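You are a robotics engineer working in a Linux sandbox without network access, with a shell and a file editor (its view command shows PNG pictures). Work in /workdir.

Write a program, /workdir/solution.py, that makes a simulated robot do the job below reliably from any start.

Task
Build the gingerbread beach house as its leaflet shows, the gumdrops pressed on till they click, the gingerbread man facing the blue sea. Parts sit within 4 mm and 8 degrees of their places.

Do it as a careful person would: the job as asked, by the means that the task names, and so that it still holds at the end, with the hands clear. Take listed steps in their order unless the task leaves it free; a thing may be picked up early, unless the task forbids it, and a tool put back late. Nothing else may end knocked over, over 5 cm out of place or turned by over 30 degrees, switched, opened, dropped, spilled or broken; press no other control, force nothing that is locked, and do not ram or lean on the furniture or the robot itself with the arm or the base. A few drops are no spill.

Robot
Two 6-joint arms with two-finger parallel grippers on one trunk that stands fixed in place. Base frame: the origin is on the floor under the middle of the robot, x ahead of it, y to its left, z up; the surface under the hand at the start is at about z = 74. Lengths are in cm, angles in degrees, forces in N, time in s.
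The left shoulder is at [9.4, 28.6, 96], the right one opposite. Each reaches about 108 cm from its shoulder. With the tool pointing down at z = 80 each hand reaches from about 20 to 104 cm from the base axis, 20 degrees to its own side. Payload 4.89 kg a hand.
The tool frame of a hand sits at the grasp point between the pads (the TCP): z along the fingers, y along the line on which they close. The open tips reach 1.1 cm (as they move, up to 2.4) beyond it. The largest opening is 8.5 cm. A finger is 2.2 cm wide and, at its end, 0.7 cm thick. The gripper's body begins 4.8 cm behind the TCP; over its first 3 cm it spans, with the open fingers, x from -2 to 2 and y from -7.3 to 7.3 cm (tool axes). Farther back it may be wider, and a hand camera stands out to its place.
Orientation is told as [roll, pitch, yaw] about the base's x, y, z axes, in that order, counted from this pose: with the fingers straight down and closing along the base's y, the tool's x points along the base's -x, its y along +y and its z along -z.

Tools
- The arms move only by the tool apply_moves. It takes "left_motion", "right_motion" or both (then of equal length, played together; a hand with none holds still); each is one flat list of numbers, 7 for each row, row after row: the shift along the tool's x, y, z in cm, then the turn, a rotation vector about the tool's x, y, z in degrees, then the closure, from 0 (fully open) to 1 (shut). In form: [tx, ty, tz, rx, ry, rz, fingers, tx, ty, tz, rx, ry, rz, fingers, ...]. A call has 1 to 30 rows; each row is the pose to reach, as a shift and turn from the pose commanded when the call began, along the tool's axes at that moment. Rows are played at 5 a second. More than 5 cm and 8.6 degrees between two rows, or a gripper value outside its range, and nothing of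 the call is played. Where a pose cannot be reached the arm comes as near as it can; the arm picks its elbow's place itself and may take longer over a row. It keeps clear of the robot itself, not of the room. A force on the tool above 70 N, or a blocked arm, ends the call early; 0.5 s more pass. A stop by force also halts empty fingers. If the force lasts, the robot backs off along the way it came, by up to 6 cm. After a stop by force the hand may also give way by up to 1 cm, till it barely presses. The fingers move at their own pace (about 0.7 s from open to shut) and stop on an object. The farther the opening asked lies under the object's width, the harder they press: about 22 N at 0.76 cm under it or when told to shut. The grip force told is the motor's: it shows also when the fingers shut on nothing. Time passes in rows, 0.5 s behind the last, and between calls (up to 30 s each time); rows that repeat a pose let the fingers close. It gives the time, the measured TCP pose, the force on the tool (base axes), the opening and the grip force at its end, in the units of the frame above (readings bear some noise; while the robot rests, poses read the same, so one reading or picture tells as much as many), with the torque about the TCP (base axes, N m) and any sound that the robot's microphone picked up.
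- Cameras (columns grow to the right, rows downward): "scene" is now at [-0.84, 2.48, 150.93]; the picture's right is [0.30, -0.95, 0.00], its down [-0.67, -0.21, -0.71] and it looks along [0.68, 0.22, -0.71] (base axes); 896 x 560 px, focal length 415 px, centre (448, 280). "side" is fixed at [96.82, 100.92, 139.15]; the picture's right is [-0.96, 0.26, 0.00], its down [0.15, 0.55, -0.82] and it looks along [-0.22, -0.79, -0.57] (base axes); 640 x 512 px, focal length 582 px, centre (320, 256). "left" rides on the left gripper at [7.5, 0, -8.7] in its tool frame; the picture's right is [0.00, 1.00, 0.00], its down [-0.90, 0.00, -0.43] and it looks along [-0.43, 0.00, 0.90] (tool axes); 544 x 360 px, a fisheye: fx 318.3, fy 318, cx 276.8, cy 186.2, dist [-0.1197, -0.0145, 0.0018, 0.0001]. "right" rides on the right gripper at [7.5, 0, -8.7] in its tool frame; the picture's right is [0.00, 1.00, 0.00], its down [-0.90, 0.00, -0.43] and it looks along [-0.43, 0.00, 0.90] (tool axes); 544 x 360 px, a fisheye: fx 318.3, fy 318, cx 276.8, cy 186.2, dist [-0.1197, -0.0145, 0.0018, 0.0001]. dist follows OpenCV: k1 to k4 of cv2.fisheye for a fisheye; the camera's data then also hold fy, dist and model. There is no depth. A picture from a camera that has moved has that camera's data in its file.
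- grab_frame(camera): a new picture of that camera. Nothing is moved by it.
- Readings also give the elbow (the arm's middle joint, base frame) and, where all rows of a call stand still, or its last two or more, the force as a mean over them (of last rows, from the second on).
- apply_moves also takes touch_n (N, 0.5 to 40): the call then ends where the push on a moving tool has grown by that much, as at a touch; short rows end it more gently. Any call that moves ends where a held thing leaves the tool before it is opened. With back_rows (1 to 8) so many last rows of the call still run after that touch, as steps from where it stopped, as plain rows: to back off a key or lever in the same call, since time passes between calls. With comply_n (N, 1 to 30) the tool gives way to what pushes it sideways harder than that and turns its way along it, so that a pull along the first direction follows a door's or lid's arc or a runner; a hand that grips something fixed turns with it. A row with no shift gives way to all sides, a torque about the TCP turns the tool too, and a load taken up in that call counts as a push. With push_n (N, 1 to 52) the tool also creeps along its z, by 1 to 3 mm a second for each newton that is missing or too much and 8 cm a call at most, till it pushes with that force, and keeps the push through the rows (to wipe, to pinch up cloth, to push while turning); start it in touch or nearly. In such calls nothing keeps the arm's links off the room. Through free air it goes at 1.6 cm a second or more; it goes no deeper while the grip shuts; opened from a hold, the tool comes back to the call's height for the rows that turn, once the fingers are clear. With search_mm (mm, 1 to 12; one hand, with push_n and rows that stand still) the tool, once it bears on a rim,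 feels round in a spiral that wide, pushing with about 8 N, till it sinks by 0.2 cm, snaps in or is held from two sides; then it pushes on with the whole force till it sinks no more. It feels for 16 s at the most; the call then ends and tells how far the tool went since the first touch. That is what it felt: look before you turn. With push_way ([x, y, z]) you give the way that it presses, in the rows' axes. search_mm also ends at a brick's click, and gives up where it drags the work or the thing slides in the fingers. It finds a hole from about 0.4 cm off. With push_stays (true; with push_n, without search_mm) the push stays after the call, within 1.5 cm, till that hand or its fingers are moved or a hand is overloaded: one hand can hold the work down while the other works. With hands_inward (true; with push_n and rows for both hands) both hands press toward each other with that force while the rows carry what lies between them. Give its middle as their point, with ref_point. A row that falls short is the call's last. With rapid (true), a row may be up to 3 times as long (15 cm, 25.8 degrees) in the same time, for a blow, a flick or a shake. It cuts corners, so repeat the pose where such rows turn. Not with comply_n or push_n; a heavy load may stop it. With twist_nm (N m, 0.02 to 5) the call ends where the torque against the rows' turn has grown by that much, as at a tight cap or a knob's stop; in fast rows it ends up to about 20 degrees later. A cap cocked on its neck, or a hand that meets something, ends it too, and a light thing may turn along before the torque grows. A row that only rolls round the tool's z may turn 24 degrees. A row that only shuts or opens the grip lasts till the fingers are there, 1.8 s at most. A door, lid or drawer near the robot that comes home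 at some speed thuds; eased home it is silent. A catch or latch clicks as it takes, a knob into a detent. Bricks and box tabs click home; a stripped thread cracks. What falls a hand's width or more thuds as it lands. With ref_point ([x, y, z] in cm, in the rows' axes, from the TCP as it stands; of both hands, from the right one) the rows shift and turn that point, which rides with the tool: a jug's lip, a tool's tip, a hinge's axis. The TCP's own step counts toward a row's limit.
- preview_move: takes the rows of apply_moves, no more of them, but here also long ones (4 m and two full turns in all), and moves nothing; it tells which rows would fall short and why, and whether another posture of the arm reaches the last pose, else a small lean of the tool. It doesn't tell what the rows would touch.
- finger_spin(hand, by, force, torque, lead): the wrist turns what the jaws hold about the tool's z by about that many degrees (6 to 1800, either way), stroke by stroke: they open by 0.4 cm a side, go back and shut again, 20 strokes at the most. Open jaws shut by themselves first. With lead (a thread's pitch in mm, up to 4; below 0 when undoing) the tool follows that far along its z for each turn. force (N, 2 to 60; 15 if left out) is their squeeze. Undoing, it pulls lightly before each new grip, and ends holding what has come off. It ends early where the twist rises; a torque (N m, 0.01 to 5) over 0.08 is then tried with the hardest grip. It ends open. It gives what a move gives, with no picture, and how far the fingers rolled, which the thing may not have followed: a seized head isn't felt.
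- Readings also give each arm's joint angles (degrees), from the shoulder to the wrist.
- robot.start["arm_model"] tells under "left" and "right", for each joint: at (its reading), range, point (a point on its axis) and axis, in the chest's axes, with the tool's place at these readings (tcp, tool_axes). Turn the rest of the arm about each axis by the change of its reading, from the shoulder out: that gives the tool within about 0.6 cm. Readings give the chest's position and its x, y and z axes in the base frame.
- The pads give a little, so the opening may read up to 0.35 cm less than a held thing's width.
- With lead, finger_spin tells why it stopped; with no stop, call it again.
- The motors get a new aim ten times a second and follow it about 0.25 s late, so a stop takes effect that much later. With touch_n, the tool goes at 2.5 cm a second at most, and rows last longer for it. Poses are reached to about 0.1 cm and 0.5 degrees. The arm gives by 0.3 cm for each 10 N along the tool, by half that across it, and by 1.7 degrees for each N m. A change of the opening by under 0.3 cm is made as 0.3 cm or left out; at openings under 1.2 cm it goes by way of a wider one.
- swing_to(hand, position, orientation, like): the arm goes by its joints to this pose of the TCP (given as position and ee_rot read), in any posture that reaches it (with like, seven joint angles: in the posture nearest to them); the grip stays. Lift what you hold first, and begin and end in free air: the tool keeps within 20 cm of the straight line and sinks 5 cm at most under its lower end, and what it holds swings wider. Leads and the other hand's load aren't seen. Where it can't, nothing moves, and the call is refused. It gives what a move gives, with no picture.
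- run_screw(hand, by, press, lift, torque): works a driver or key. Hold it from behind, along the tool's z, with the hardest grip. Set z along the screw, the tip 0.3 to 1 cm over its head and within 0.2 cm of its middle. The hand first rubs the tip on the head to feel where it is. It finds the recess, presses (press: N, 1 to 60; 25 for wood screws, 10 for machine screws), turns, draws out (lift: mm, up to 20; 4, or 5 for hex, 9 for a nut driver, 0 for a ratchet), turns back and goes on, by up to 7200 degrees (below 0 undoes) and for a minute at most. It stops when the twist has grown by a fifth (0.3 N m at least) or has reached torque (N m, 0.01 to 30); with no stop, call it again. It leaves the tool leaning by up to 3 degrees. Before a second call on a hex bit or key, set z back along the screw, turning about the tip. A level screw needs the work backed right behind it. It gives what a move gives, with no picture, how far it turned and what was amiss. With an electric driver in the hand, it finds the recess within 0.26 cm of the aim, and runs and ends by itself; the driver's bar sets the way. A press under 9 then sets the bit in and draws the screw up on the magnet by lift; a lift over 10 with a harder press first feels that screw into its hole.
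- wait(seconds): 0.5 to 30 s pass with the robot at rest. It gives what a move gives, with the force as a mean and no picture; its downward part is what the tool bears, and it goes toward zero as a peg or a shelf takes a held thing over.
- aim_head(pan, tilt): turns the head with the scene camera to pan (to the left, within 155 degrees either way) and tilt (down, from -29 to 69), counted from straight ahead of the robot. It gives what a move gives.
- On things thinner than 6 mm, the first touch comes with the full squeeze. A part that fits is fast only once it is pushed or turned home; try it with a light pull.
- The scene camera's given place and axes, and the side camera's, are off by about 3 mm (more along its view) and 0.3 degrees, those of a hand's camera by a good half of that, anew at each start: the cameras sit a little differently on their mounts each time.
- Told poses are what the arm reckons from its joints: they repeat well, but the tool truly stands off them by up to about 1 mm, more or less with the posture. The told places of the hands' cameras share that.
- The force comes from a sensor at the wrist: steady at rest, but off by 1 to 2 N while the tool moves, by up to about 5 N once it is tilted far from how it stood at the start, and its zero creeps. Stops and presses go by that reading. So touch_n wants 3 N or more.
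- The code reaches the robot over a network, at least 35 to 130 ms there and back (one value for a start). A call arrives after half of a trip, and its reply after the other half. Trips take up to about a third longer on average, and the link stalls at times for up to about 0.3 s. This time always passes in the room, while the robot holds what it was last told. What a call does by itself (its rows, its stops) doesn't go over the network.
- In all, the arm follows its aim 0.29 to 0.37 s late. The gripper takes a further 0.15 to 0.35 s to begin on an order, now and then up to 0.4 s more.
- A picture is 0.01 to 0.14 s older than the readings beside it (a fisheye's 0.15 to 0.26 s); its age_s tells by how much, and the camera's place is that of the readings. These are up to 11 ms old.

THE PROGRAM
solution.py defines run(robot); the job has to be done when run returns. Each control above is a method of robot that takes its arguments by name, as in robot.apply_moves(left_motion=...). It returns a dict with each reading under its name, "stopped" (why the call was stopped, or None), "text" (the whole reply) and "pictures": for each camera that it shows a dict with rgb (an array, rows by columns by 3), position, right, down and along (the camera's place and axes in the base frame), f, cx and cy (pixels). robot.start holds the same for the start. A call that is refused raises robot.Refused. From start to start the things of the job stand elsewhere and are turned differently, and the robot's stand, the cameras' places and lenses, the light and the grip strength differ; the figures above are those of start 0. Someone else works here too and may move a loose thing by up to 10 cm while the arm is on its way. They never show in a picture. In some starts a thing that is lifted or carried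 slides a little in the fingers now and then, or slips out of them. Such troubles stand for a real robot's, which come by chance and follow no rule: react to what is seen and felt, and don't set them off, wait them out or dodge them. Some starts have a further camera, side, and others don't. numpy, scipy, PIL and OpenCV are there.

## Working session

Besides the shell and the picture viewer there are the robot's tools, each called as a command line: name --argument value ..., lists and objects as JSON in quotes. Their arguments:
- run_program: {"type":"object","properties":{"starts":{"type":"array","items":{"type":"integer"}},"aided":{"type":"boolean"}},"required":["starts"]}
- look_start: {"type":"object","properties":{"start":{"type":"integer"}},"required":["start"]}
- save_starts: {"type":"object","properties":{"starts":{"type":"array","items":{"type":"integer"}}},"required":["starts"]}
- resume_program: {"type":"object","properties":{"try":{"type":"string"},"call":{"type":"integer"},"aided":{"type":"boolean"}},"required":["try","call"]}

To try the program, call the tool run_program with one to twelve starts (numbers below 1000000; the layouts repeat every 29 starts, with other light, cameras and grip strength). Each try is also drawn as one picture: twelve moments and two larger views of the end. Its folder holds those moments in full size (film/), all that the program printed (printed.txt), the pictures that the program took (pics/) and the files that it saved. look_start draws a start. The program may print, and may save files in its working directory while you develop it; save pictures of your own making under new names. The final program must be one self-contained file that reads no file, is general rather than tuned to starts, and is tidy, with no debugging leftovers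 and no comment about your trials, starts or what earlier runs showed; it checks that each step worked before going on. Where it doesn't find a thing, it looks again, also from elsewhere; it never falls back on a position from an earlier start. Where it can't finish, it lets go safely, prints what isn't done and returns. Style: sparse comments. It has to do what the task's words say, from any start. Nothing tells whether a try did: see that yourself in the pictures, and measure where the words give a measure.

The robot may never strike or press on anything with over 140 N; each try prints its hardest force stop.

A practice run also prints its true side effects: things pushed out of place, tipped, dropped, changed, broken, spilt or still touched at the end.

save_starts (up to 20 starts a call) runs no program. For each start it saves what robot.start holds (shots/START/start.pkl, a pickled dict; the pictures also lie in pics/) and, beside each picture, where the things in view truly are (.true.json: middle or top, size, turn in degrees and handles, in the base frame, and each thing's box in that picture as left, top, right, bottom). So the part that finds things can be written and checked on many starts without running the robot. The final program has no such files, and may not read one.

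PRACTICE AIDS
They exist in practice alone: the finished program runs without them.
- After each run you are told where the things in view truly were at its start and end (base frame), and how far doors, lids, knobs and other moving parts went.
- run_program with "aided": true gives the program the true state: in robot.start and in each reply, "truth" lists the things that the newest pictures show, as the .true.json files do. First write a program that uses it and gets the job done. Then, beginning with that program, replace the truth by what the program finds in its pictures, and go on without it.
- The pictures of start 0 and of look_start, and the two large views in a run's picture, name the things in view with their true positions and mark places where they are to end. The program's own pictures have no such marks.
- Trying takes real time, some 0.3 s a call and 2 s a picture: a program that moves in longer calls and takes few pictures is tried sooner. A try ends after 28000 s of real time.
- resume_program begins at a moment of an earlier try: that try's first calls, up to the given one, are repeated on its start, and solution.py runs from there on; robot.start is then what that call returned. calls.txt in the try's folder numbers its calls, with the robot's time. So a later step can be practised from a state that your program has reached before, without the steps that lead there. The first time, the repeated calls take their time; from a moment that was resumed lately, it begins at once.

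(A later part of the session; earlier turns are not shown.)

```bash
cd /workdir && cat src/00_geom.py src/10_models.py src/20_motion.py
```

```text
"""Builds the gingerbread beach house with the left arm, guided by that hand's camera."""
import copy
import itertools
from collections import Counter
from contextlib import suppress

import cv2
import numpy as np
from scipy import ndimage
from scipy.spatial import cKDTree
from scipy.spatial.transform import Rotation


class Setback(Exception):
    """Something went wrong that a new try may put right."""


class Trouble(Exception):
    """The job cannot go on."""


# ---------------------------------------------------------------- geometry (cm, degrees, 4x4 poses)

UP = np.array([0.0, 0.0, 1.0])
DOWNWARD = np.diag([-1.0, 1.0, -1.0, 1.0])


def frame(at=(0, 0, 0), yaw=0.0, pitch=0.0, roll=0.0):
    pose = np.eye(4)
    pose[:3, :3] = Rotation.from_euler("xyz", [roll, pitch, yaw], degrees=True).as_matrix()
    pose[:3, 3] = at
    return pose


def twist(vector):
    """The pose of a shift (cm) followed by a rotation vector (radians)."""
    pose = np.eye(4)
    pose[:3, :3] = Rotation.from_rotvec(vector[3:6]).as_matrix()
    pose[:3, 3] = vector[:3]
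    return pose


def inverse(pose):
    return np.linalg.inv(pose)


def apply(pose, points):
    return np.asarray(points) @ pose[:3, :3].T + pose[:3, 3]


def shifted(pose, by):
    pose = pose.copy()
    pose[:3, 3] += by
    return pose


def unit(vectors):
    return vectors / np.maximum(np.linalg.norm(vectors, axis=-1, keepdims=True), 1e-9)


def rotation_vector(pose):
    return Rotation.from_matrix(pose[:3, :3]).as_rotvec(degrees=True)


def difference(a, b):
    """Distance and angle between two poses."""
    step = inverse(a) @ b
    return np.linalg.norm(step[:3, 3]), np.linalg.norm(rotation_vector(step))


def heading(pose):
    return np.degrees(np.arctan2(pose[1, 0], pose[0, 0]))


def leaning(pose):
    """Angle between the pose's z axis and the vertical line."""
    return np.degrees(np.arccos(min(abs(pose[2, 2]), 1.0)))


def tool(at, yaw, tilt=0.0):
    """A tool pose whose fingers point down, leaning by tilt toward the direction yaw."""
    return frame(at, yaw, -tilt) @ DOWNWARD


# ---------------------------------------------------------------- the kit


class Prism:
    """A solid between two rings of corners."""

    def __init__(self, first, second, colour):
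        self.rings = np.array([first, second], float)
        self.colour = colour
        a, b = self.rings
        cap = unit(np.cross(a, np.roll(a, -1, 0)).sum(0))
        if cap @ (b - a).mean(0) < 0:
            self.rings, cap = self.rings[:, ::-1], -cap
        a, b = self.rings
        self.cap = cap
        self.sides = unit(np.cross(np.roll(a, -1, 0) - a, b - a))

    def contour(self, eye, spacing):
        """Points of the outline as seen from eye, with the edge's direction and its outward side."""
        a, b = self.rings
        sides, before = self.sides, np.roll(self.sides, 1, 0)
        front = ((eye - a) * sides).sum(1) > 0
        edges = [(a, b, sides + before, front != np.roll(front, 1))]
        for ring, cap in ((a, -self.cap), (b, self.cap)):
            edges.append((ring, np.roll(ring, -1, 0), sides + cap, front != ((eye - ring[0]) @ cap > 0)))
        start, end, out = (np.concatenate([edge[i][edge[3]] for edge in edges]) for i in range(3))
        return along_edges(start, end, out, spacing)

    def surface(self, spacing):
        a, b = (along_outline(ring, self.rings[0], spacing) for ring in self.rings)
        levels = np.linspace(0, 1, int(np.linalg.norm(b[0] - a[0]) / spacing) + 2)
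        points = [a + (b - a) * level for level in levels]
        across = unit(a[1] - a[0])
        axes = np.array([across, np.cross(self.cap, across)])
        for ring in self.rings:
            flat = (ring - ring.mean(0)) @ axes.T
            grid = itertools.product(*(np.arange(lo, hi, spacing) for lo, hi in zip(flat.min(0), flat.max(0))))
            inside = [p for p in grid if cv2.pointPolygonTest(flat.astype(np.float32), p, True) > 0.1]
            points.append(np.reshape(inside, (-1, 2)) @ axes + ring.mean(0))
        return np.concatenate(points)


class Dome:
    """A convex round solid, from the (radius, height) of its rings."""

    def __init__(self, profile, colour):
        self.colour = colour
        self.layers = [upright(circle(r), z, top, colour, narrow / r) for (r, z), (narrow, top) in zip(profile, profile[1:])]
        self.corners = np.concatenate([np.insert(circle(r), 2, z, 1) for r, z in profile])

    def contour(self, eye, spacing):
        rays = self.corners - eye
        axes = np.linalg.svd(rays.mean(0)[None])[2]
        flat = rays @ axes[1:].T / (rays @ axes[:1].T)
        ring = self.corners[cv2.convexHull(flat.astype(np.float32), returnPoints=False)[:, 0]]
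        return along_edges(ring, np.roll(ring, -1, 0), ring - self.corners.mean(0), 2 * spacing)

    def surface(self, spacing):
        return np.concatenate([layer.surface(spacing) for layer in self.layers])


class Opening:
    """The rim of a hole or slot in a level face, seen from above."""

    colour = "shade"

    def __init__(self, outline, height):
        self.ring = np.insert(outline, 2, height, 1)

    def contour(self, eye, spacing):
        ring = self.ring if unit(eye - self.ring[0])[2] > 0.3 else self.ring[:0]
        ahead = np.roll(ring, -1, 0)
        return along_edges(ring, ahead, np.cross(ahead - ring, UP), spacing)


def along_edges(start, end, out, spacing):
    counts = np.ceil(np.linalg.norm(end - start, axis=1) / spacing).astype(int)
    edge = np.repeat(np.arange(len(counts)), counts)
    share = (np.arange(len(edge)) - (np.cumsum(counts) - counts)[edge] + 0.5) / counts[edge]
    return start[edge] + (end - start)[edge] * share[:, None], unit(end - start)[edge], out[edge]


def along_outline(ring, gauge, spacing):
    counts = np.ceil(np.linalg.norm(np.roll(gauge, -1, 0) - gauge, axis=1) / spacing).astype(int)
    return np.concatenate([np.linspace(p, q, n, endpoint=False) for p, q, n in zip(ring, np.roll(ring, -1, 0), counts)])


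def circle(radius, at=(0, 0), corners=20):
    angles = np.linspace(0, 2 * np.pi, corners, endpoint=False)
    return np.c_[np.cos(angles), np.sin(angles)] * radius + at


def rectangle(length, width, at=(0, 0)):
    return np.array([[1, 1], [-1, 1], [-1, -1], [1, -1]]) * [length / 2, width / 2] + at


def upright(outline, bottom, top, colour, taper=1.0):
    return Prism(np.insert(outline, 2, bottom, 1), np.insert(outline * taper, 2, top, 1), colour)


def cookie(half, colour):
    """A flat cookie in the x-z plane, from the right half of its outline."""
    half = np.array(half, float)
    outline = np.concatenate([half, (half[half[:, 0] > 0] * [-1, 1])[::-1]])
    return Prism(np.insert(outline, 1, -0.3, 1), np.insert(outline, 1, 0.3, 1), colour)


class Kind:
    """A sort of part: its solids, its symmetry about z (0: round) and how it is gripped.

    widths maps the gripping directions to the width there (None: any direction); the pads
    cover the heights band; squeeze is how far under the width the fingers are sent; stand
    is its origin's height over the mat in the kit; cuts are the heights it is known by.
    Once it has fallen over: spans lists (x, z, yaw, width) for gripping it from above; flank is
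    the height at which a round one is gripped to stand it up; wing is the (x, z, tilt) at which
    the other hand holds a flat one meanwhile.
    """

    def __init__(self, name, solids, symmetry, widths, band, squeeze, stand, cuts, openings=(), holder=None,
                 spans=(), flank=None, wing=None):
        self.name, self.solids, self.symmetry = name, solids, symmetry
        self.widths, self.band, self.squeeze = widths, band, squeeze
        self.stand, self.cuts, self.spans, self.flank, self.wing = stand, cuts, spans, flank, wing
        self.holder = None if holder is None else upright(holder, -stand, HOLDER - stand, "white").surface(0.4)
        self.openings = list(openings)
        self.shapes = solids + self.openings
        self.cloud = np.concatenate([solid.surface(0.4) for solid in solids])
        low, high = self.cloud.min(0), self.cloud.max(0)
        self.middle, self.size, self.top, self.girth = (low + high) / 2, (high - low).max(), high[2], high[1]
        self.tint = STRICTER.get(solids[0].colour, solids[0].colour)

    def rests(self):
        """The ways it can rest on level ground, outside a holder."""
        standing, lying = frame((0, 0, -self.cloud[:, 2].min())), frame((0, 0, self.girth), roll=90) @ frame(-self.middle)
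        return [lying] if self.wing else [standing, lying] if self.flank else [standing]

    def eased(self, pose, share):
        """The pose turned by a share of the way to its nearest rest, and set on level ground at the origin."""
        up = pose[2, :3]
        goal = up * [0, 1, 0] if self.wing else up * [1, 1, 0] if self.flank and up[2] <= 0.6 else UP
        goal = pose[:3, :3] @ unit(goal + [0, 1e-4, 0])
        turned = twist(np.r_[0, 0, 0, unit(np.cross(goal, UP)) * np.arccos(min(goal[2], 1.0)) * share]) @ pose
        return shifted(turned, -np.r_[apply(turned, self.middle)[:2], apply(turned, self.cloud)[:, 2].min()])

    def probes(self, rng):
        """Points, from its middle, just inside and just outside the walls of its main colour, with their weights."""
        walls = [along_edges(ring, np.roll(ring, -1, 0), solid.sides, 0.2)
                 for solid in self.solids if solid.colour == self.solids[0].colour for ring in np.linspace(*solid.rings, 20)[3:-3]]
        points, _, out = (np.concatenate(column) for column in zip(*walls))
        chosen = rng.choice(len(points), 130)
        probes = np.concatenate([points[chosen] + by * out[chosen] for by in (-0.25, 0.4)]) - self.middle
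        return probes.T.astype(np.float32), np.repeat([1.0, -0.6], 130) / 130

    def reversed(self, pose):
        """The pose in which its first solid fills the same space the other way up."""
        centre = frame(self.solids[0].rings[:, :, 2].mean() * UP)
        return pose @ centre @ frame(roll=180) @ inverse(centre)


class Step:
    """A step of the leaflet: a part's place on the board and the kind of part that carries it.

    drop is how far over its place the fingers may have to let it go; rim is how far over
    that height the part meets its hole or pin (0: it just rests there).
    """

    def __init__(self, kind, place, base, rim, drop=0.0):
        self.kind, self.place, self.base, self.rim, self.drop = kind, place, base, rim, drop


def leaves():
    blade = np.array([[0.8, 0.3], [0.8, -0.3], [2.0, -0.8], [3.3, 0.0], [2.0, 0.8]])
    return [upright(blade @ frame(yaw=60 * i)[:2, :2].T, 0, 0.45, "green") for i in range(6)]


def gumdrop(colour):
    solids = [Dome([(0.86, 0), (0.845, 0.92), (0.7, 1.36), (0.41, 1.65)], colour)]
    spans = [(0, z, 0, 1.72) for z in (0.5, 1.1, -0.1)] + [(x, 0.82, 90, 1.65) for x in (0, -0.6, 0.6)]
    return Kind(colour + " gumdrop", solids, 0, {None: 1.75}, (0.25, 1.1), 0.42, 0.0, (0.5,), spans=spans, flank=1.82)


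HOLDER, MAT = 1.15, 0.9
STRICTER = {"iced": "brown", "bark": "stripe"}
CORNERS = [(-5.7, 4.5), (-5.7, -4.5), (5.7, 4.5), (5.7, -4.5)]
FLAT = {0: 0.6, 180: 0.6}
STILT = Kind("stilt", [upright(circle(0.7), 0, 4.5, "candy"), upright(circle(0.275), 4.5, 6.0, "white")],
             0, {None: 1.4}, (2.3, 4.5), 0.55, 0.0, (3.2, 4.2), holder=circle(1.0),
             spans=[(0, z, 0, 1.4) for z in (2.3, 1.2, 3.4, 0.2, 4.4)] + [(0, 3.0, 90, 6.0)], flank=4.1)
DECK = Kind("deck", [upright(rectangle(14, 11.6), 0, 0.6, "iced"), upright(rectangle(2.8, 1.6), 0.6, 2.2, "dark")],
            2, {0: 1.6, 180: 1.6, 90: 2.8, 270: 2.8}, (0.85, 2.2), 0.35, 0.0, (0.5, 1.5),
            [Opening(circle(0.35, at, 12), 0.6) for at in CORNERS]
            + [Opening(rectangle(3.3, 0.68, (0, y)), 0.6) for y in (-2.8, 2.8)])
RED_DROP, GREEN_DROP = gumdrop("red"), gumdrop("green")
GABLE = Kind("gable", [cookie([(1.5, -0.9), (1.6, -0.6), (1.6, 0), (4.6, 0), (4.6, 2.4), (5.1, 4.6), (5.8, 5.3),
                               (5.45, 5.7), (5.05, 5.06), (3.5, 6.15), (3.5, 2.5), (2.85, 2.5), (2.85, 6.0),
                               (2.65, 6.75), (0, 8.6)], "brown")],
             2, FLAT, (5.8, 8.2), 0.45, 1.1, (0.9, 1.9, 3.4, 5.4, 6.9), holder=rectangle(7.0, 2.0),
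             spans=[(0, -1.25, 0, 3.2)], wing=(-2.3, 2.8, 75))
WALL = Kind("wall", [cookie([(2.35, 0), (2.45, 0.5), (2.45, 2.5), (3.15, 2.5), (3.15, 0.5), (3.25, 0), (4.2, 0),
                             (4.2, 5.5)], "brown")],
            2, FLAT, (3.4, 5.5), 0.45, 0.0, (3.0, 4.0, 5.0), holder=rectangle(4.2, 2.0),
            spans=[(x, 2.75, 90, 5.5) for x in (0, -0.8, 0.8)], wing=(-2.6, 2.0, 75))
ROOF = Kind("roof", [upright(rectangle(8.8, 5.9), 0, 0.5, "iced"), upright(circle(0.8), 0.5, 1.9, "yellow")],
            2, {None: 1.6}, (0.7, 1.9), 0.36, 0.0, (0.45, 1.3))
RIDGE = Kind("ridge", [Prism(np.insert(circle(0.45), 0, -4.4, 1), np.insert(circle(0.45), 0, 4.4, 1), "mint")],
             2, {0: 0.9, 180: 0.9}, (-0.38, 0.45), 0.28, 1.3, (0.0,), holder=rectangle(7.0, 1.8))
RIDGE.holder = RIDGE.holder[abs(RIDGE.holder[:, 0]) > 2.2]
TRUNK = Kind("palm trunk", [upright(circle(0.6), 0, 12.2, "bark"), upright(circle(0.275), 12.2, 13.4, "white")],
             0, {None: 1.2}, (8.8, 12.2), 0.42, 0.0, (3.0, 5.0, 8.0, 9.0, 11.0), holder=circle(0.95),
             spans=[(0, z, 0, 1.2) for z in (6, 4, 8, 2, 10, 12)], flank=9.5)
PALM = Kind("palm top", leaves() + [upright(circle(0.87), 0, 1.5, "dark")], 6, {None: 1.7}, (0.65, 1.5), 0.35,
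            0.0, (0.4, 1.3), [Opening(circle(0.35, corners=12), 1.5)])
MAN = Kind("gingerbread man", [cookie([(0.8, -0.9), (0.9, 0), (1.55, 0), (1.5, 0.5), (0.9, 2.3), (1.0, 2.7), (1.9, 2.65),
                                       (2.2, 3.0), (2.0, 3.55), (0.65, 3.95), (0.95, 4.4), (0.95, 4.95), (0.55, 5.45),
                                       (0, 5.6)], "iced")],
           1, FLAT, (3.2, 5.4), 0.45, 1.1, (0.9, 1.9, 3.2, 4.7), holder=rectangle(3.6, 1.9),
           spans=[(0, z, 0, 1.9) for z in (5.2, 5.5)], wing=(0.5, 0.5, 105))
SURFBOARD = Kind("surfboard", [cookie([(0.65, 0), (0.85, 1.35), (1.15, 2.85), (1.3, 3.85), (1.2, 4.85), (0.95, 5.85),
                                       (0.5, 6.85), (0, 7.5)], "blue")],
                 2, FLAT, (4.6, 7.0), 0.45, 0.0, (2.0, 3.0, 4.0, 5.0), holder=rectangle(3.4, 1.9),
                 spans=[(0, z, 0, 2.6) for z in (4.5, 4.0)], wing=(0.5, 0.7, 110))

# The board's frame: under the middle of the house, on the sand; the sea lies toward -y.
PALM_HOLE, MAN_SLOT, SURF_SLOT = (12.6, 2.6), (13.4, -4.4), (9.6, -6.8)
SOCKET, FLOOR, APEX, PITCH = 1.2, 3.9, 12.5, 35.0
SEA = upright(rectangle(24.9, 2.2, (3.75, -8.9)), -1.6, 0, "blue")
BOARD = Kind("board", [upright(rectangle(24.9, 14.6, (3.75, -0.5)), -1.6, 0, "sand"), SEA,
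                       upright(rectangle(25.8, 17.7, (3.8, -1.65)), -1.6, -0.8, "white")], 1, {}, None, 0, 1.6, (0.0,),
             [Opening(circle(0.74, at), 0) for at in CORNERS] + [Opening(circle(0.64, PALM_HOLE), 0)]
             + [Opening(rectangle(1.9, 0.68, MAN_SLOT), 0), Opening(rectangle(1.7, 0.68, SURF_SLOT), 0)])


def roof_place(side):
    return frame((0, 0, APEX), 90 * side) @ frame(roll=PITCH) @ frame((0, -3.2, 0))


STEPS = (
    [Step(STILT, frame((*at, -SOCKET)), BOARD, SOCKET) for at in CORNERS]
    + [Step(DECK, frame((0, 0, FLOOR - 0.6)), BOARD, 1.5)]
    + [Step(RED_DROP if at[1] < 0 else GREEN_DROP, frame((*at, FLOOR)), DECK, 0.6, drop=0.3) for at in CORNERS]
    + [Step(GABLE, frame((0, y, FLOOR)), DECK, 0.9) for y in (2.8, -2.8)]
    + [Step(WALL, frame((x, 0, FLOOR), 90), DECK, 6.6) for x in (-3.2, 3.2)]
    + [Step(ROOF, roof_place(side), DECK, 0) for side in (-1, 1)]
    + [Step(RIDGE, frame((0, 0, APEX + 0.5), 90), DECK, 0, drop=0.65)]
    + [Step(TRUNK, frame((*PALM_HOLE, -SOCKET)), BOARD, SOCKET), Step(PALM, frame((*PALM_HOLE, 11.0), 30), TRUNK, 1.2)]
    + [Step(MAN, frame((*MAN_SLOT, 0)), BOARD, 0.9), Step(SURFBOARD, frame((*SURF_SLOT, -SOCKET)), BOARD, SOCKET)]
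)


# ---------------------------------------------------------------- arm and gripper

SHOULDER = np.array([6.0, 42.0, 96.0])
REACH = 81.2
ASIDE, RIGHT_ASIDE = (40, 55, 110), (40, -40, 110)
MEETING, SLANT = frame((56, 10, 104), 25), frame(roll=45)
FULL_OPENING = 8.5


def wrist_links(pose):
    """The left arm's swivel, and its wrist's middle and the link before it as seen from the shoulder."""
    z = pose[:3, 2]
    wrist = pose[:3, 3] - 24.21 * z - SHOULDER
    swivel = np.arctan2(wrist[1], wrist[0]) + np.arcsin(13.39 / max(np.hypot(*wrist[:2]), 14.0))
    c, s = np.cos(swivel), np.sin(swivel)
    return swivel, wrist, unit(np.array([-z[2] * c, -z[2] * s, z[0] * c + z[1] * s]))


def posture(pose):
    """The left arm's stretch from shoulder to wrist, its swivel and its last joint's angle."""
    swivel, wrist, link = wrist_links(pose)
    rest = wrist - 9.97 * link
    roll = np.arctan2(link @ pose[:3, 1], -link @ pose[:3, 0])
    return np.hypot(rest[0] * np.cos(swivel) + rest[1] * np.sin(swivel), rest[2]), np.degrees(swivel), -np.degrees(roll)


def wrist_room(pose, cloud, level):
    """How far the wrist's housings stay from the points and over the level."""
    swivel, wrist, link = wrist_links(pose)
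    left = np.array([-np.sin(swivel), np.cos(swivel), 0])
    centres = SHOULDER + wrist + np.array([along * link for along in (2, -4, -12)]
                                          + [across * left - 9.97 * link for across in (-2, 5, 10, 16)])
    near = cloud[cloud[:, 2] > centres[:, 2].min() - 8]
    return min(np.linalg.norm(near[:, None] - centres, axis=2).min(initial=99), centres[:, 2].min() - level) - 5.0


def reachable(pose, margin=0.0):
    stretch, _, roll = posture(pose)
    return 22 < stretch < REACH - margin and abs(roll) < 168


def within_reach(pose):
    inward = unit((SHOULDER - pose[:3, 3]) * [1, 1, 0])
    while posture(pose)[0] > REACH:
        pose = shifted(pose, 0.25 * inward)
    return pose


def tool_angles(pose):
    """Yaw, pitch and roll, with the yaw unwound the way the last joint has to go."""
    roll, pitch, yaw = Rotation.from_matrix((pose @ DOWNWARD)[:3, :3]).as_euler("xyz", degrees=True)
    _, swivel, joint = posture(pose)
    return np.array([yaw + 360 * round((swivel + joint - yaw) / 360), pitch, roll])


def between(a, b, step):
    start, end = tool_angles(a), tool_angles(b)
    way = b[:3, 3] - a[:3, 3]
    count = int(max(np.linalg.norm(way) / step, np.linalg.norm(end - start) / 7.0)) + 1
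    return [frame(a[:3, 3] + way * t, *(start + (end - start) * t)) @ DOWNWARD for t in np.arange(1, count + 1) / count]


def shortest_way(a, b, step):
    way = inverse(a) @ b
    distance, angle = difference(a, b)
    count = int(max(distance / step, angle / 7.0)) + 1
    return [a @ twist(np.r_[way[:3, 3], np.radians(rotation_vector(way))] * t) for t in np.arange(1, count + 1) / count]


def tip_depth(opening):
    """How far the fingertips stand beyond the TCP."""
    return np.sqrt(5.75 ** 2 - (opening / 2 - 0.57) ** 2) - 3.3


def gripper_boxes(opening):
    """Boxes round the hand as (x, |y|, z) bounds in the tool frame; the first two are the fingers."""
    tip, gap = tip_depth(opening), opening / 2
    return np.array([
        [(-1.1, gap, tip - 0.6), (1.1, gap + 0.7, tip)],
        [(-1.1, gap, tip - 3.75), (1.1, gap + 1.25, tip - 0.6)],
        [(-1.45, gap, tip - 4.8), (1.45, gap + 2.4, tip - 3.75)],
        [(-1.45, gap, tip - 6.0), (1.45, gap + 3.5, tip - 4.8)],
        [(-1.95, -1, tip - 7.4), (1.95, min(gap + 5.0, 7.7), tip - 6.0)],
        [(-1.95, -1, -10.4), (1.95, min(6.5 + gap / 2, 7.7), tip - 7.4)],
        [(-5.8, -1, -15.0), (3.9, 4.0, -8.2)],
        [(3.9, -1, -12.5), (10.2, 3.0, -7.8)],
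        [(-6.5, -1, -31.0), (6.5, 6.5, -15.0)],
    ])


def hand_cloud(pose, opening):
    """Points all through the hand."""
    points = np.concatenate([list(itertools.product(*(np.linspace(a, b, int(b - a) + 2) for a, b in zip(low, high))))
                             for low, high in gripper_boxes(opening)])
    return apply(pose, np.concatenate([points, points * [1, -1, 1]]))


def clearances(pose, opening, cloud):
    """For each of the hand's boxes, its distance from the points; negative where they reach into it."""
    local = (cloud - pose[:3, 3]).astype(np.float32) @ pose[:3, :3].astype(np.float32)
    x, y, z = local[:, 0], abs(local[:, 1]), local[:, 2]
    near = (y < 9.5) & (x > -8.5) & (x < 12) & (z < 4.5)
    x, y, z = x[near], y[near], z[near]
    rooms = []
    for low, high in gripper_boxes(opening).astype(np.float32):
        slab = (z > low[2] - 2) & (z < high[2] + 2) & (y < high[1] + 2)
        out = np.array([np.maximum(a - v[slab], v[slab] - b) for a, b, v in zip(low, high, (x, y, z))])
        rooms.append((np.linalg.norm(np.maximum(out, 0), axis=0) + np.minimum(out.max(0), 0)).min(initial=2.0))
    return np.array(rooms)


def height_over(pose, opening, level):
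    """How far the fingers, and the rest of the hand, stay over a level."""
    boxes = gripper_boxes(opening)
    boxes[:, 0, 1] = -boxes[:, 1, 1]
    lowest = np.minimum(boxes[:, 0] * pose[2, :3], boxes[:, 1] * pose[2, :3]).sum(1) + pose[2, 3] - level
    return lowest[:2].min(), lowest[2:].min()


def fingertips(pose, opening):
    """Points along the edges of both fingertips."""
    ys = np.array([opening / 2, opening / 2 + 0.7])
    return apply(pose, list(itertools.product(np.linspace(-1.1, 1.1, 5), [*ys, *-ys], [tip_depth(opening)])))


class Hand:
    """Moves one tool through absolute poses and keeps its newest readings."""

    def __init__(self, robot, side):
        self.robot, self.side = robot, side
        self.opening = robot.start[side + "_grip_width"]
        self.heard = ""
        self.read(robot.start)

    def read(self, reply):
        side = self.side
        roll, pitch, yaw = reply[side + "_ee_rot"]
        self.pose = frame(reply[side + "_position"], yaw, pitch, roll) @ DOWNWARD
        self.width, self.squeeze = reply[side + "_grip_width"], reply[side + "_finger_force"]
        self.stopped = reply["stopped"]
        self.heard += str(reply.get("heard", ""))

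    def play(self, poses, **options):
        closure = float(np.clip(1 - self.opening / FULL_OPENING, 0, 1))
        rows = []
        for pose in poses:
            step = inverse(self.pose) @ pose
            rows += [*map(float, step[:3, 3]), *map(float, rotation_vector(step)), closure]
        self.read(self.robot.apply_moves(**{self.side + "_motion": rows}, **options))

    def follow(self, poses, **options):
        """Plays the poses; tells whether it got through them without a stop."""
        for first in range(0, len(poses), 30):
            self.play(poses[first:first + 30], **options)
            if self.stopped:
                return False
        return True

    def move(self, goal, step=4.5, rest=0, **options):
        way = between if self.side == "left" else shortest_way
        return self.follow(way(self.pose, goal, step) + [goal] * rest, **options)

    def grip(self, opening):
        self.opening = opening
        self.play([self.pose] * 3)

    def push_down(self, force, rows=5, **options):
        self.play([self.pose] * rows, push_n=force, push_way=self.downward(), **options)

    def downward(self):
        return [float(x) for x in -self.pose[2, :3]]

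    def holds(self):
        return self.squeeze > 2 and self.width > max(self.opening, 0.25)
```

```bash
cd /workdir && cat src/30_vision.py
```

```text
# ---------------------------------------------------------------- pictures

SAND, MAT_GREEN = np.array([224.0, 194.0, 124.0]), np.array([90.0, 121.0, 86.0])


def ramp(value, low, high):
    return np.clip((value - low) / (high - low), 0, 1)


def likeness(rgb, colour):
    """How much (0 to 1) white-balanced pixels look like one of the kit's colours."""
    logs = np.log(rgb + 4)
    warm, yellow = logs[..., 0] - logs[..., 1], logs[..., 1] - logs[..., 2]
    dim = np.log(SAND[0]) - logs.max(-1)
    # In strong light the red channel is the first to clip.
    warm = np.where((dim < 0.3) & (warm > -0.08), np.maximum(warm, np.minimum(yellow / 3, 0.12)), warm)
    red = lambda: ramp(warm - yellow / 2, 0.25, 0.5)
    brown = lambda: ramp(warm, 0.22, 0.32) * ramp(yellow, 0.33, 0.5) * (1 - red())
    white = lambda: ramp(yellow, 0.29, 0.2) * ramp(abs(warm), 0.22, 0.12) * ramp(dim, 1.2, 0.9)
    green = lambda: ramp(warm, -0.4, -0.6) * ramp(yellow, 0.25, 0.4)
    classes = {
        "red": red, "brown": brown, "white": white, "green": green,
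        "blue": lambda: ramp(warm, -0.15, -0.35) * ramp(yellow, 0.22, 0.1),
        "yellow": lambda: ramp(yellow - 2 * warm, 0.35, 0.6) * ramp(warm, -0.05, 0.08) * ramp(yellow, 0.65, 0.85),
        "mat": lambda: ramp(warm, -0.08, -0.18) * ramp(yellow, 0.1, 0.2) * (1 - green()),
        "sand": lambda: ramp(abs(warm - 0.14), 0.13, 0.07) * ramp(abs(yellow - 0.42), 0.22, 0.14) * ramp(dim, 0.8, 0.5),
        "dark": lambda: ramp(warm, 0.0, 0.12) * ramp(yellow - dim / 4, 0.3, 0.15) * ramp(dim, 0.35, 0.6) * (1 - red()),
        "shade": lambda: ramp(dim, 0.0, 1.6),
        "candy": lambda: ramp(warm, -0.18, -0.08) * ramp(yellow - np.maximum(warm, 0) / 4, 0.29, 0.2) * ramp(dim, 1.6, 1.3),
        "mint": lambda: np.maximum(green(), ramp(dim, 0.45, 0.3) * ramp(warm, 0.1, 0.04) * ramp(yellow, -0.05, 0.03)),
        "iced": lambda: np.maximum(brown(), ramp(warm, -0.1, 0.0) * ramp(yellow - 1.4 * warm, 0.2, 0.12) * (1 - red())),
        "stripe": lambda: ramp(warm, 0.24, 0.34) * ramp(dim, 0.4, 0.65) * ramp(warm - yellow / 2, 0.7, 0.5),
        "bark": lambda: ramp(warm, 0.13, 0.21) * ramp(yellow + np.maximum(warm - 0.2, 0), 0.36, 0.48) * (1 - red()),
    }
    return classes[colour]().astype(np.float32)


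class View:
    """A picture with its camera; usable marks the pixels that show the room, before is an older view from there."""

    def __init__(self, shot, balance=1.0):
        self.shot = shot
        self.rgb, self.maps = (shot["rgb"] * balance).astype(np.float32), {}
        self.told = frame(shot["position"])
        self.told[:3, :3] = Rotation.from_matrix(np.c_[shot["right"], shot["down"], shot["along"]]).as_matrix()
        self.pose, self.before = self.told, None
        rows, columns = np.indices(self.rgb.shape[:2])
        self.usable = np.ones(rows.shape, np.uint8)
        if "dist" in shot:
            self.usable[np.hypot(columns - shot["cx"], rows - shot["cy"]) > 0.87 * shot["f"]] = 0

    @property
    def eye(self):
        return self.pose[:3, 3]

    def project(self, points):
        shot = self.shot
        local = (points - self.eye) @ self.pose[:3, :3]
        radius = np.maximum(np.hypot(local[..., 0], local[..., 1]), 1e-9)
        angle = np.minimum(np.arctan2(radius, local[..., 2]), 1.4)
        if "dist" in shot:
            reach = angle * np.polyval([*shot["dist"][::-1], 1.0], angle ** 2)
        else:
            reach = np.tan(angle)
        focal = [shot["f"], shot.get("fy", shot["f"])]
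        return (local[..., :2] * (reach / radius)[..., None] * focal + [shot["cx"], shot["cy"]]).astype(np.float32)

    def map(self, colour):
        if colour not in self.maps:
            if len(self.maps) > 1:
                self.maps.clear()
            gaps = cv2.getStructuringElement(cv2.MORPH_ELLIPSE, (15, 15) if colour == "stripe" else (1, 1))
            self.maps[colour] = cv2.morphologyEx(likeness(self.rgb, colour), cv2.MORPH_CLOSE, gaps)
        return self.maps[colour]

    def changed(self, points):
        """How surely (0 to 1) the points look other than they did before."""
        if self.before is None:
            return 1.0
        then, now = (np.log(pick(cv2.blur(view.rgb, (3, 3)), view.project(points)) + 4) for view in (self.before, self))
        return np.maximum(ramp(np.linalg.norm(now - then, axis=2), 0.15, 0.35), 1 - pick(self.before.usable, self.before.project(points)))

    def hide(self, points):
        """Marks what lies behind a convex body as unusable."""
        hull = cv2.convexHull(np.round(self.project(points)).astype(np.int32))
        cv2.fillConvexPoly(self.usable, hull, 0)
        cv2.polylines(self.usable, [hull], True, 0, 5)

    def unblocked(self, target, others):
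        """A copy in which the places are unusable where the points others stand before the points target."""
        nearest = cKDTree(self.project(target)).query(self.project(others), distance_upper_bound=25)[1]
        behind = np.append(np.linalg.norm(target - self.eye, axis=1), 0)[nearest]
        return self.without(others[np.linalg.norm(others - self.eye, axis=1) < behind - 0.8], 0.25)

    def without(self, points, radius):
        """A copy in which balls round the points are unusable."""
        view = copy.copy(self)
        view.usable, sizes = self.usable.copy(), radius * self.shot["f"] / np.linalg.norm(points - self.eye, axis=1)
        for pixel, size in zip(np.round(self.project(points)).astype(int).tolist(), sizes):
            cv2.circle(view.usable, pixel, round(size), 0, -1)
        return view

    def hide_fingers(self, pose, opening):
        for low, high in gripper_boxes(opening)[:5]:
            corners = np.array(list(itertools.product(*(np.linspace(a, b, 3) for a, b in zip(low, high)))))
            corners[:, 1] = np.maximum(corners[:, 1], 0)
            for side in (1, -1):
                self.hide(apply(pose, corners * [1, side, 1]))


def pick(image, pixels):
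    """Samples an image at an array of pixel places; zero outside."""
    pixels = pixels if pixels.ndim == 3 else pixels[:, None]
    return cv2.remap(image, pixels[..., 0], pixels[..., 1], cv2.INTER_LINEAR)


def rebalance(views, factors):
    for view in views:
        view.rgb, view.maps = (view.rgb * factors).astype(np.float32), {}
    return factors


def balance_on_mat(views):
    """White-balances the views on the green mat; gives the factors."""
    samples = np.concatenate([view.rgb[view.map("mat") * view.usable > 0.5] for view in views])
    if not len(samples):
        raise Trouble("the mat with the kit is not in sight")
    return rebalance(views, MAT_GREEN / np.median(samples, axis=0))


def balance_on_sand(views, board):
    """Trims the white balance on the board's sand, only a little since it may be overexposed."""
    sand = apply(board, np.insert(np.mgrid[-3:3:0.5, -3:3:0.5].reshape(2, -1).T, 2, 0, 1))
    seen = np.median([pick(view.rgb, view.project(sand)) for view in views], axis=(0, 1, 2))
    return rebalance(views, np.clip(SAND / (seen + 1e-3), 0.9, 1.09))


def edge_offsets(view, shapes, pose, reach, floor=0.0):
    """Finds the shapes' outlines, above the height floor, within reach (cm) of where they should be.

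    Gives the outline points, their outward directions across the line of sight, how far out
    the edge was found, that figure's weight (zero where no edge was found), and whether the
    point tells nothing because both its sides have the shape's colour.
    """
    eye = apply(inverse(pose), view.eye)
    pixel = np.linalg.norm(eye) / view.shot["f"]
    gap = 4
    count = int(reach / pixel * 2) + gap + 2
    steps = np.arange(-count, count + 1) * pixel / 2
    found = [(np.zeros((0, 3)), np.zeros((0, 3)), np.zeros(0), np.zeros(0), np.zeros(0, bool))]
    for shape in shapes:
        points, along, out = shape.contour(eye, max(0.18, 2.5 * pixel))
        across = unit(np.cross(along, points - eye))
        across *= np.sign((across * out).sum(1))[:, None]
        points, along, across = apply(pose, points), along @ pose[:3, :3].T, across @ pose[:3, :3].T
        if not len(points):
            continue
        lines = points[:, None] + across[:, None] * steps[:, None]
        pixels = [view.project(lines + side * 0.8 * pixel * along[:, None]) for side in (0, -1, 1)]
        rgb = sum(pick(view.rgb, p) for p in pixels) / 3
        usable = ndimage.minimum_filter1d(pick(view.usable, pixels[0]), 2 * gap + 1, axis=1)
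        change = np.linalg.norm(ndimage.gaussian_filter1d(rgb, 1.5, axis=1, order=1), axis=2)
        inside = ndimage.uniform_filter1d(likeness(rgb, shape.colour), 3, axis=1)
        blind = np.minimum(inside[:, count - gap], inside[:, count + gap]) > (2 if shape.colour == "shade" else 0.5)
        if shape.colour in STRICTER:
            merged = inside[:, count:].min(1) > 0.5
            inside[merged] = ndimage.uniform_filter1d(likeness(rgb[merged], STRICTER[shape.colour]), 3, axis=1)
        drop = np.maximum(np.roll(inside, gap, 1) - np.roll(inside, -gap, 1), 0) * usable
        peak = (change >= np.roll(change, 1, 1)) & (change >= np.roll(change, -1, 1)) & (abs(steps) <= reach)
        score = peak * drop * np.minimum(change / 4, 1) * np.exp(-(steps / reach) ** 2)
        best, row = np.clip(score.argmax(1), 1, len(steps) - 2), np.arange(len(points))
        left, top, right = (change[row, best + i] for i in (-1, 0, 1))
        offset = steps[best] + pixel / 4 * (left - right) / np.minimum(left - 2 * top + right, -1e-6)
        weight = ramp(drop[row, best] * np.minimum(top / 4, 1), 0.12, 0.5) * (score[row, best] > 0)
        seen = (usable[:, count] > 0) & (points[:, 2] > floor)
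        found.append([column[seen] for column in (points, across, offset, weight / (0.7 * pixel), blind)])
    return tuple(np.concatenate(column) for column in zip(*found))


def motion_rows(points, across, about):
    """How the offsets change with a twist in the axes of the pose about."""
    local, across = apply(inverse(about), points), across @ about[:3, :3]
    return np.c_[across, np.cross(local, across)]


def robust_solve(rows, offsets, weights, spread, sofar, tolerance):
    """Least squares that sets outliers aside; sofar + the answer stays within about spread."""
    step = np.zeros(len(spread))
    for widen in (4, 2, 1, 1, 1):
        trust = weights / (1 + ((offsets - rows @ step) / (tolerance * widen)) ** 2)
        system = np.r_[rows * trust[:, None], np.diag(1 / spread)]
        step = np.linalg.lstsq(system, np.r_[offsets * trust, -sofar / spread], rcond=None)[0]
    return step


def freedom(shift, turn):
    return np.r_[np.broadcast_to(shift, 3), np.radians(np.broadcast_to(turn, 3))] + 1e-6


def refine(shapes, pose, views, spread, reach=0.8, axes=None, floor=0.0, squash=0.0, telling=0.3):
    """Fits a pose to the outlines in the views; gives it and the share of the outline found.

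    spread tells how far it may go along and about the axes (those of the base if not given);
    squash is by what share a grip may have narrowed the thing along their y; at least the
    share telling of the outline counts, even where it lies against its own colour.
    """
    if not views:
        return pose, 0.0
    axes = frame(pose[:3, 3]) if axes is None else axes
    total = np.zeros(8)
    for near in (reach, reach, reach / 2, reach / 2, 0.25, 0.16, 0.16):
        near = max(near, 0.16)
        narrowed = axes @ np.diag([1, 1 - squash + total[6], 1, 1]) @ inverse(axes) @ pose
        found = [edge_offsets(view, shapes, narrowed, near, floor) for view in views]
        points, across, offsets, weights, blind = (np.concatenate(column) for column in zip(*found))
        stretch = apply(inverse(axes), points)[:, 1] * (across @ axes[:3, 1])
        # The last unknown is how much fatter than its model the thing looks.
        rows = np.c_[motion_rows(points, across, axes), stretch, np.ones(len(points))]
        step = robust_solve(rows, offsets, weights / 3, np.r_[spread, squash + 1e-6, 0.02], np.r_[total[:7], 0], near / 3)
        pose = axes @ twist(step) @ inverse(axes) @ pose
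        total += step
    agree = (weights > 0) / (1 + ((offsets - rows @ step) / 0.1) ** 2)
    return pose, agree.sum() / max(np.maximum(agree, ~blind).sum(), telling * len(agree), 12)


def calibrate(board, views):
    """Fits the board's pose and the camera's true seat on the hand to the board's holes."""
    fix, total = np.eye(4), np.zeros(12)
    spread = np.r_[freedom(3, (0.15, 0.15, 10)), freedom(0.25, 0.25)]
    for near in (0.7, 0.7, 0.4, 0.25, 0.16, 0.16):
        found = []
        for view in views:
            view.pose = view.told @ fix
            points, across, offsets, weights, _ = edge_offsets(view, BOARD.openings, board, near)
            rows = np.c_[motion_rows(points, across, board), -motion_rows(points, across, view.pose)]
            found.append((np.c_[rows, np.ones(len(rows))], offsets, weights))
        rows, offsets, weights = (np.concatenate(column) for column in zip(*found))
        step = robust_solve(rows, offsets, weights / 3, np.r_[spread, 0.05], np.r_[total, 0], near / 2)
        board, fix = board @ twist(step[:6]), fix @ twist(step[6:12])
        total += step[:12]
    for view in views:
        view.pose = view.told @ fix
    return board, fix, np.mean((weights > 0) & (abs(offsets - rows @ step) < 0.09))


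class Slices:
    """Level cuts through the room round a place: how much of each colour the views agree on."""

    def __init__(self, views, centre, length, width, cell=0.25):
        self.views, self.centre, self.cell = views, centre, cell
        x, y = np.meshgrid(np.arange(-length / 2, length / 2, cell), np.arange(-width / 2, width / 2, cell))
        self.points = apply(centre, np.dstack([x, y, np.zeros_like(x)]))
        self.free = np.ones(x.shape, np.uint8)
        self.cuts = {}

    def cut(self, colour, height):
        key = colour, round(height, 1)
        if key not in self.cuts:
            points = self.points * [1, 1, 0] + key[1] * UP
            total, weights = np.zeros((2, *self.free.shape), np.float32)
            for view in self.views:
                pixels = view.project(points)
                weight = pick(view.usable, pixels) * (30 / np.linalg.norm(points - view.eye, axis=2)) ** 4
                total += weight * pick(view.map(colour), pixels) * view.changed(points)
                weights += weight
            self.cuts[key] = total / (weights + 0.02 * weights.max() + 1e-9)
        return self.cuts[key]

    def exclude(self, points, margin=0.6):
        corner = apply(inverse(self.centre), self.points[0, 0])
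        cells = np.round((apply(inverse(self.centre), points) - corner)[:, :2] / self.cell).astype(np.int32)
        hull = cv2.convexHull(cells)
        cv2.fillConvexPoly(self.free, hull, 0)
        cv2.polylines(self.free, [hull], True, 0, int(2 * margin / self.cell) + 1)

    def stencils(self, kind, rest, heights):
        """For each cut and colour: where the part at rest should show, and a rim where it should not."""
        half = int((np.linalg.norm(apply(rest, kind.cloud)[:, :2], axis=1).max() + 1.5) / self.cell)
        clouds = [(solid.colour, apply(rest, solid.surface(0.6 * self.cell))) for solid in kind.solids]
        for height in heights:
            masks = {}
            for colour, cloud in clouds:
                cells = np.round(cloud[abs(cloud[:, 2] - height) < 0.15, :2] / self.cell).astype(int) + half
                if len(cells):
                    masks.setdefault(colour, np.zeros((2 * half + 1,) * 2, bool))[cells[:, 1], cells[:, 0]] = True
            for colour, mask in masks.items():
                mask = ndimage.binary_fill_holes(mask)
                distance = ndimage.distance_transform_edt(~mask) * self.cell
                rim = (distance > 0.2) & (distance < 1.0)
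                yield colour, height, (mask / mask.sum() - rim / rim.sum()).astype(np.float32)

    def find(self, kind, rest, count=1):
        """The best matches (score, pose) of a part that rests so, tried at all turns."""
        standing = rest[2, 2] > 0.99
        stencils = list(self.stencils(kind, rest, rest[2, 3] + np.array(kind.cuts) if standing else [apply(rest, kind.middle)[2]]))
        half = len(stencils[0][2]) // 2
        best, turns = np.zeros((2, *self.free.shape))
        for yaw in np.arange(0, 360 / (kind.symmetry or 72) if standing else 360, 20 * self.cell):
            turn = cv2.getRotationMatrix2D((half, half), -yaw, 1)
            score = self.free * np.mean([
                cv2.filter2D(self.cut(colour, height) ** 2, -1, cv2.warpAffine(stencil, turn, stencil.shape),
                             borderType=cv2.BORDER_CONSTANT) for colour, height, stencil in stencils], axis=0)
            turns[score > best] = yaw
            best = np.maximum(best, score)
        return [(best[cell], frame(self.points[cell] * [1, 1, 0], heading(self.centre) + turns[cell]) @ rest)
                for cell in self.peaks(best, 0.08, count)]

    def matches(self, kind, rests, count):
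        """The best (score, pose, floor) for count parts of a kind, with some to spare; rests pairs poses with floors."""
        matches = [(*match, floor) for rest, floor in rests for match in self.find(kind, rest, count + 3)]
        return sorted(matches, key=lambda match: -match[0])[:count + 3 + len(rests) // 2]

    def fill(self, kind, heights, blocked, count):
        """The best matches (score, pose) of a part that may be turned in any way; blocked tells where it cannot be."""
        rng = np.random.default_rng(0)
        grid = self.points * [1, 1, 0] + heights[:, None, None, None] * UP
        seen = np.array([self.cut(kind.tint, height) for height in heights]) ** 2
        seen[blocked(grid)] = -0.3
        odds = (np.maximum(seen, 0) ** 2 * self.free).ravel().astype(float) + 1e-12
        probes, signs = kind.probes(rng)

        def rate(places, turns, volume):
            if len(places) > 2000:
                return np.r_[rate(places[:2000], turns[:2000], volume), rate(places[2000:], turns[2000:], volume)]
            cells = ((places - grid[0, 0, 0]).astype(np.float32)[..., None] + turns.astype(np.float32) @ probes) / self.cell + 0.5
            return volume.take(np.ravel_multi_index(cells.astype(int).swapaxes(0, 1)[::-1], volume.shape, mode="clip")) @ signs

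        places = grid.reshape(-1, 3)[rng.choice(len(odds), 30000, p=odds / odds.sum())]
        turns = Rotation.random(len(places), rng).as_matrix()
        for keep, stride in ((1500, 0.7), (500, 0.4), (200, 0.2), (120, 0.1)):
            volume = ndimage.gaussian_filter(seen, 0.6 * stride / self.cell)
            scores = rate(places, turns, volume)
            best = np.argsort(-scores)[:keep]
            places, turns, scores = places[best], turns[best], scores[best]
            for _ in range(60):
                steps = rng.normal(0, stride, (keep, 6)) * (rng.random((keep, 6)) < 0.5)
                moved = places + steps[:, :3], Rotation.from_rotvec(steps[:, 3:] / 3).as_matrix() @ turns
                tried = rate(*moved, volume)
                better = tried > scores
                places[better], turns[better], scores[better] = moved[0][better], moved[1][better], tried[better]
        matches, trees = [], []
        for index in np.argsort(-scores):
            pose = frame(places[index])
            pose[:3, :3] = turns[index]
            pose = pose @ frame(-kind.middle)
            if len(matches) < count and all(tree.query(apply(pose, kind.cloud))[0].max() > 0.4 + kind.size / 12 for tree in trees):
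                matches.append((scores[index], pose))
                trees.append(cKDTree(apply(pose, kind.cloud)))
        return matches + [(score, kind.reversed(pose)) for score, pose in matches[:4] if not kind.wing]

    def blobs(self, kind, ground, count):
        """The middles of the largest bodies of a kind's colour."""
        heights = ground + np.arange(-0.5, 9, 0.8)
        mass = np.array([ndimage.gaussian_filter(ramp(self.cut(kind.tint, height), 0.35, 0.8),
                                                 (0.5 + kind.size / 7) / self.cell) for height in heights])
        total = mass.sum(0) * self.free
        log('blobs', [(round(float(total[c]), 2), unkit(self.points[c])[:2].round().tolist()) for c in self.peaks(total, 0.02, 5)])
        return [self.points[cell] * [1, 1, 0] + UP * np.average(heights, weights=mass[:, cell[0], cell[1]] ** 2)
                for cell in self.peaks(total, 0.02, count)]

    def peaks(self, score, least, count):
        cells = np.argwhere((score == ndimage.maximum_filter(score, int(3 / self.cell))) & (score > least))
        return sorted(map(tuple, cells), key=lambda cell: -score[cell])[:count]

    def mat(self, ground):
        """The corners of the green mat."""
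        labels, count = ndimage.label(ndimage.binary_opening(self.cut("mat", ground) > 0.5, iterations=2))
        if not count:
            raise Trouble("the mat with the kit is not in sight")
        sizes = np.bincount(labels.ravel())[1:]
        largest = sizes.argmax() + 1
        close = ndimage.distance_transform_edt(labels != largest) * self.cell < 6
        kept = [label for label in np.unique(labels[close]) if label and sizes[label - 1] * self.cell ** 2 > 10]
        return cv2.boxPoints(cv2.minAreaRect(self.points[np.isin(labels, kept), :2].astype(np.float32)))


def nearest_views(views, point, count):
    seeing = [view for view in views if pick(view.usable, view.project(point[None])).all()]
    return sorted(seeing, key=lambda view: np.linalg.norm(view.eye - point))[:count]


def outside_by(polygon, points):
    """How far points lie outside a convex polygon."""
    along = unit(np.roll(polygon, -1, 0) - polygon)
    normals = along[:, ::-1] * [1, -1]
    normals *= np.sign((normals * (polygon - polygon.mean(0))).sum(1))[:, None]
    return (points[..., :2] @ normals.T - (normals * polygon).sum(1)).max(-1)


def agreement(kind, pose, view, floor):
    """The share of a part's outline that a view confirms; 1 if next to none of it is in sight."""
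    if len(edge_offsets(view, kind.shapes, pose, 0.16, floor)[0]) < 15:
        return 1.0
    return refine(kind.shapes, pose, [view], freedom(0, 0), 0.16, floor=floor)[1]


def settle(kind, pose, views, floor):
    """Fits a roughly known part; one in no holder may also lean or lie. Gives (pose, share) pairs, the likelier first."""
    centre = frame(apply(pose, kind.middle))
    if floor is None:
        pose = refine(kind.shapes, pose, views, freedom(0.5, 8), 0.5, centre, telling=0.7)[0]
        return [refine(kind.shapes, pose, views, freedom(0.5, 8), 0.3, centre, telling=0.7)]
    level = refine(kind.shapes, pose, views, freedom((1, 1, 0.5), (0.1, 0.1, 5)), 0.5, centre, floor, telling=0.45 if floor else 0.7)
    small = kind.size < 2
    if floor or level[1] < 0.1 or (level[1] > 0.72 and not small):
        return [level]
    centre = frame(apply(level[0], kind.middle))
    guesses = [centre @ frame(yaw=yaw) @ frame(pitch=lean) @ frame(yaw=-yaw) @ inverse(centre) @ level[0]
               for lean in ((35, 90, 180) if small else (14,)) for yaw in range(0, 360, 45)]
    for reach in (0.6, 0.3):
        free = max((refine(kind.shapes, guess, views, freedom(1, 15), reach, centre, telling=0.7) for guess in guesses),
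                   key=lambda fit: fit[1])
        guesses = [free[0]]
    return [free, level] if free[1] > level[1] + 0.06 else [level, free]


def face_forward(pose, views):
    """The man's pose, turned so that his iced side is toward its -y."""
    x, z = np.meshgrid(np.arange(-0.5, 0.51, 0.1), np.arange(1.5, 5.11, 0.1))
    icing = []
    for side in (-1, 1):
        points = apply(pose, np.c_[x.ravel(), np.full(x.size, 0.3 * side), z.ravel()])
        shares = []
        for view in views:
            pixels = view.project(points)
            if unit(view.eye - points[0]) @ pose[:3, 1] * side > 0.3 and pick(view.usable, pixels).all():
                shares.append(np.mean(pick(view.map("brown"), pixels) < 0.6))
        icing.append(np.median(shares) if shares else 0.06)
    log('icing', icing)
    return pose if icing[0] >= icing[1] else pose @ frame(yaw=180)
```

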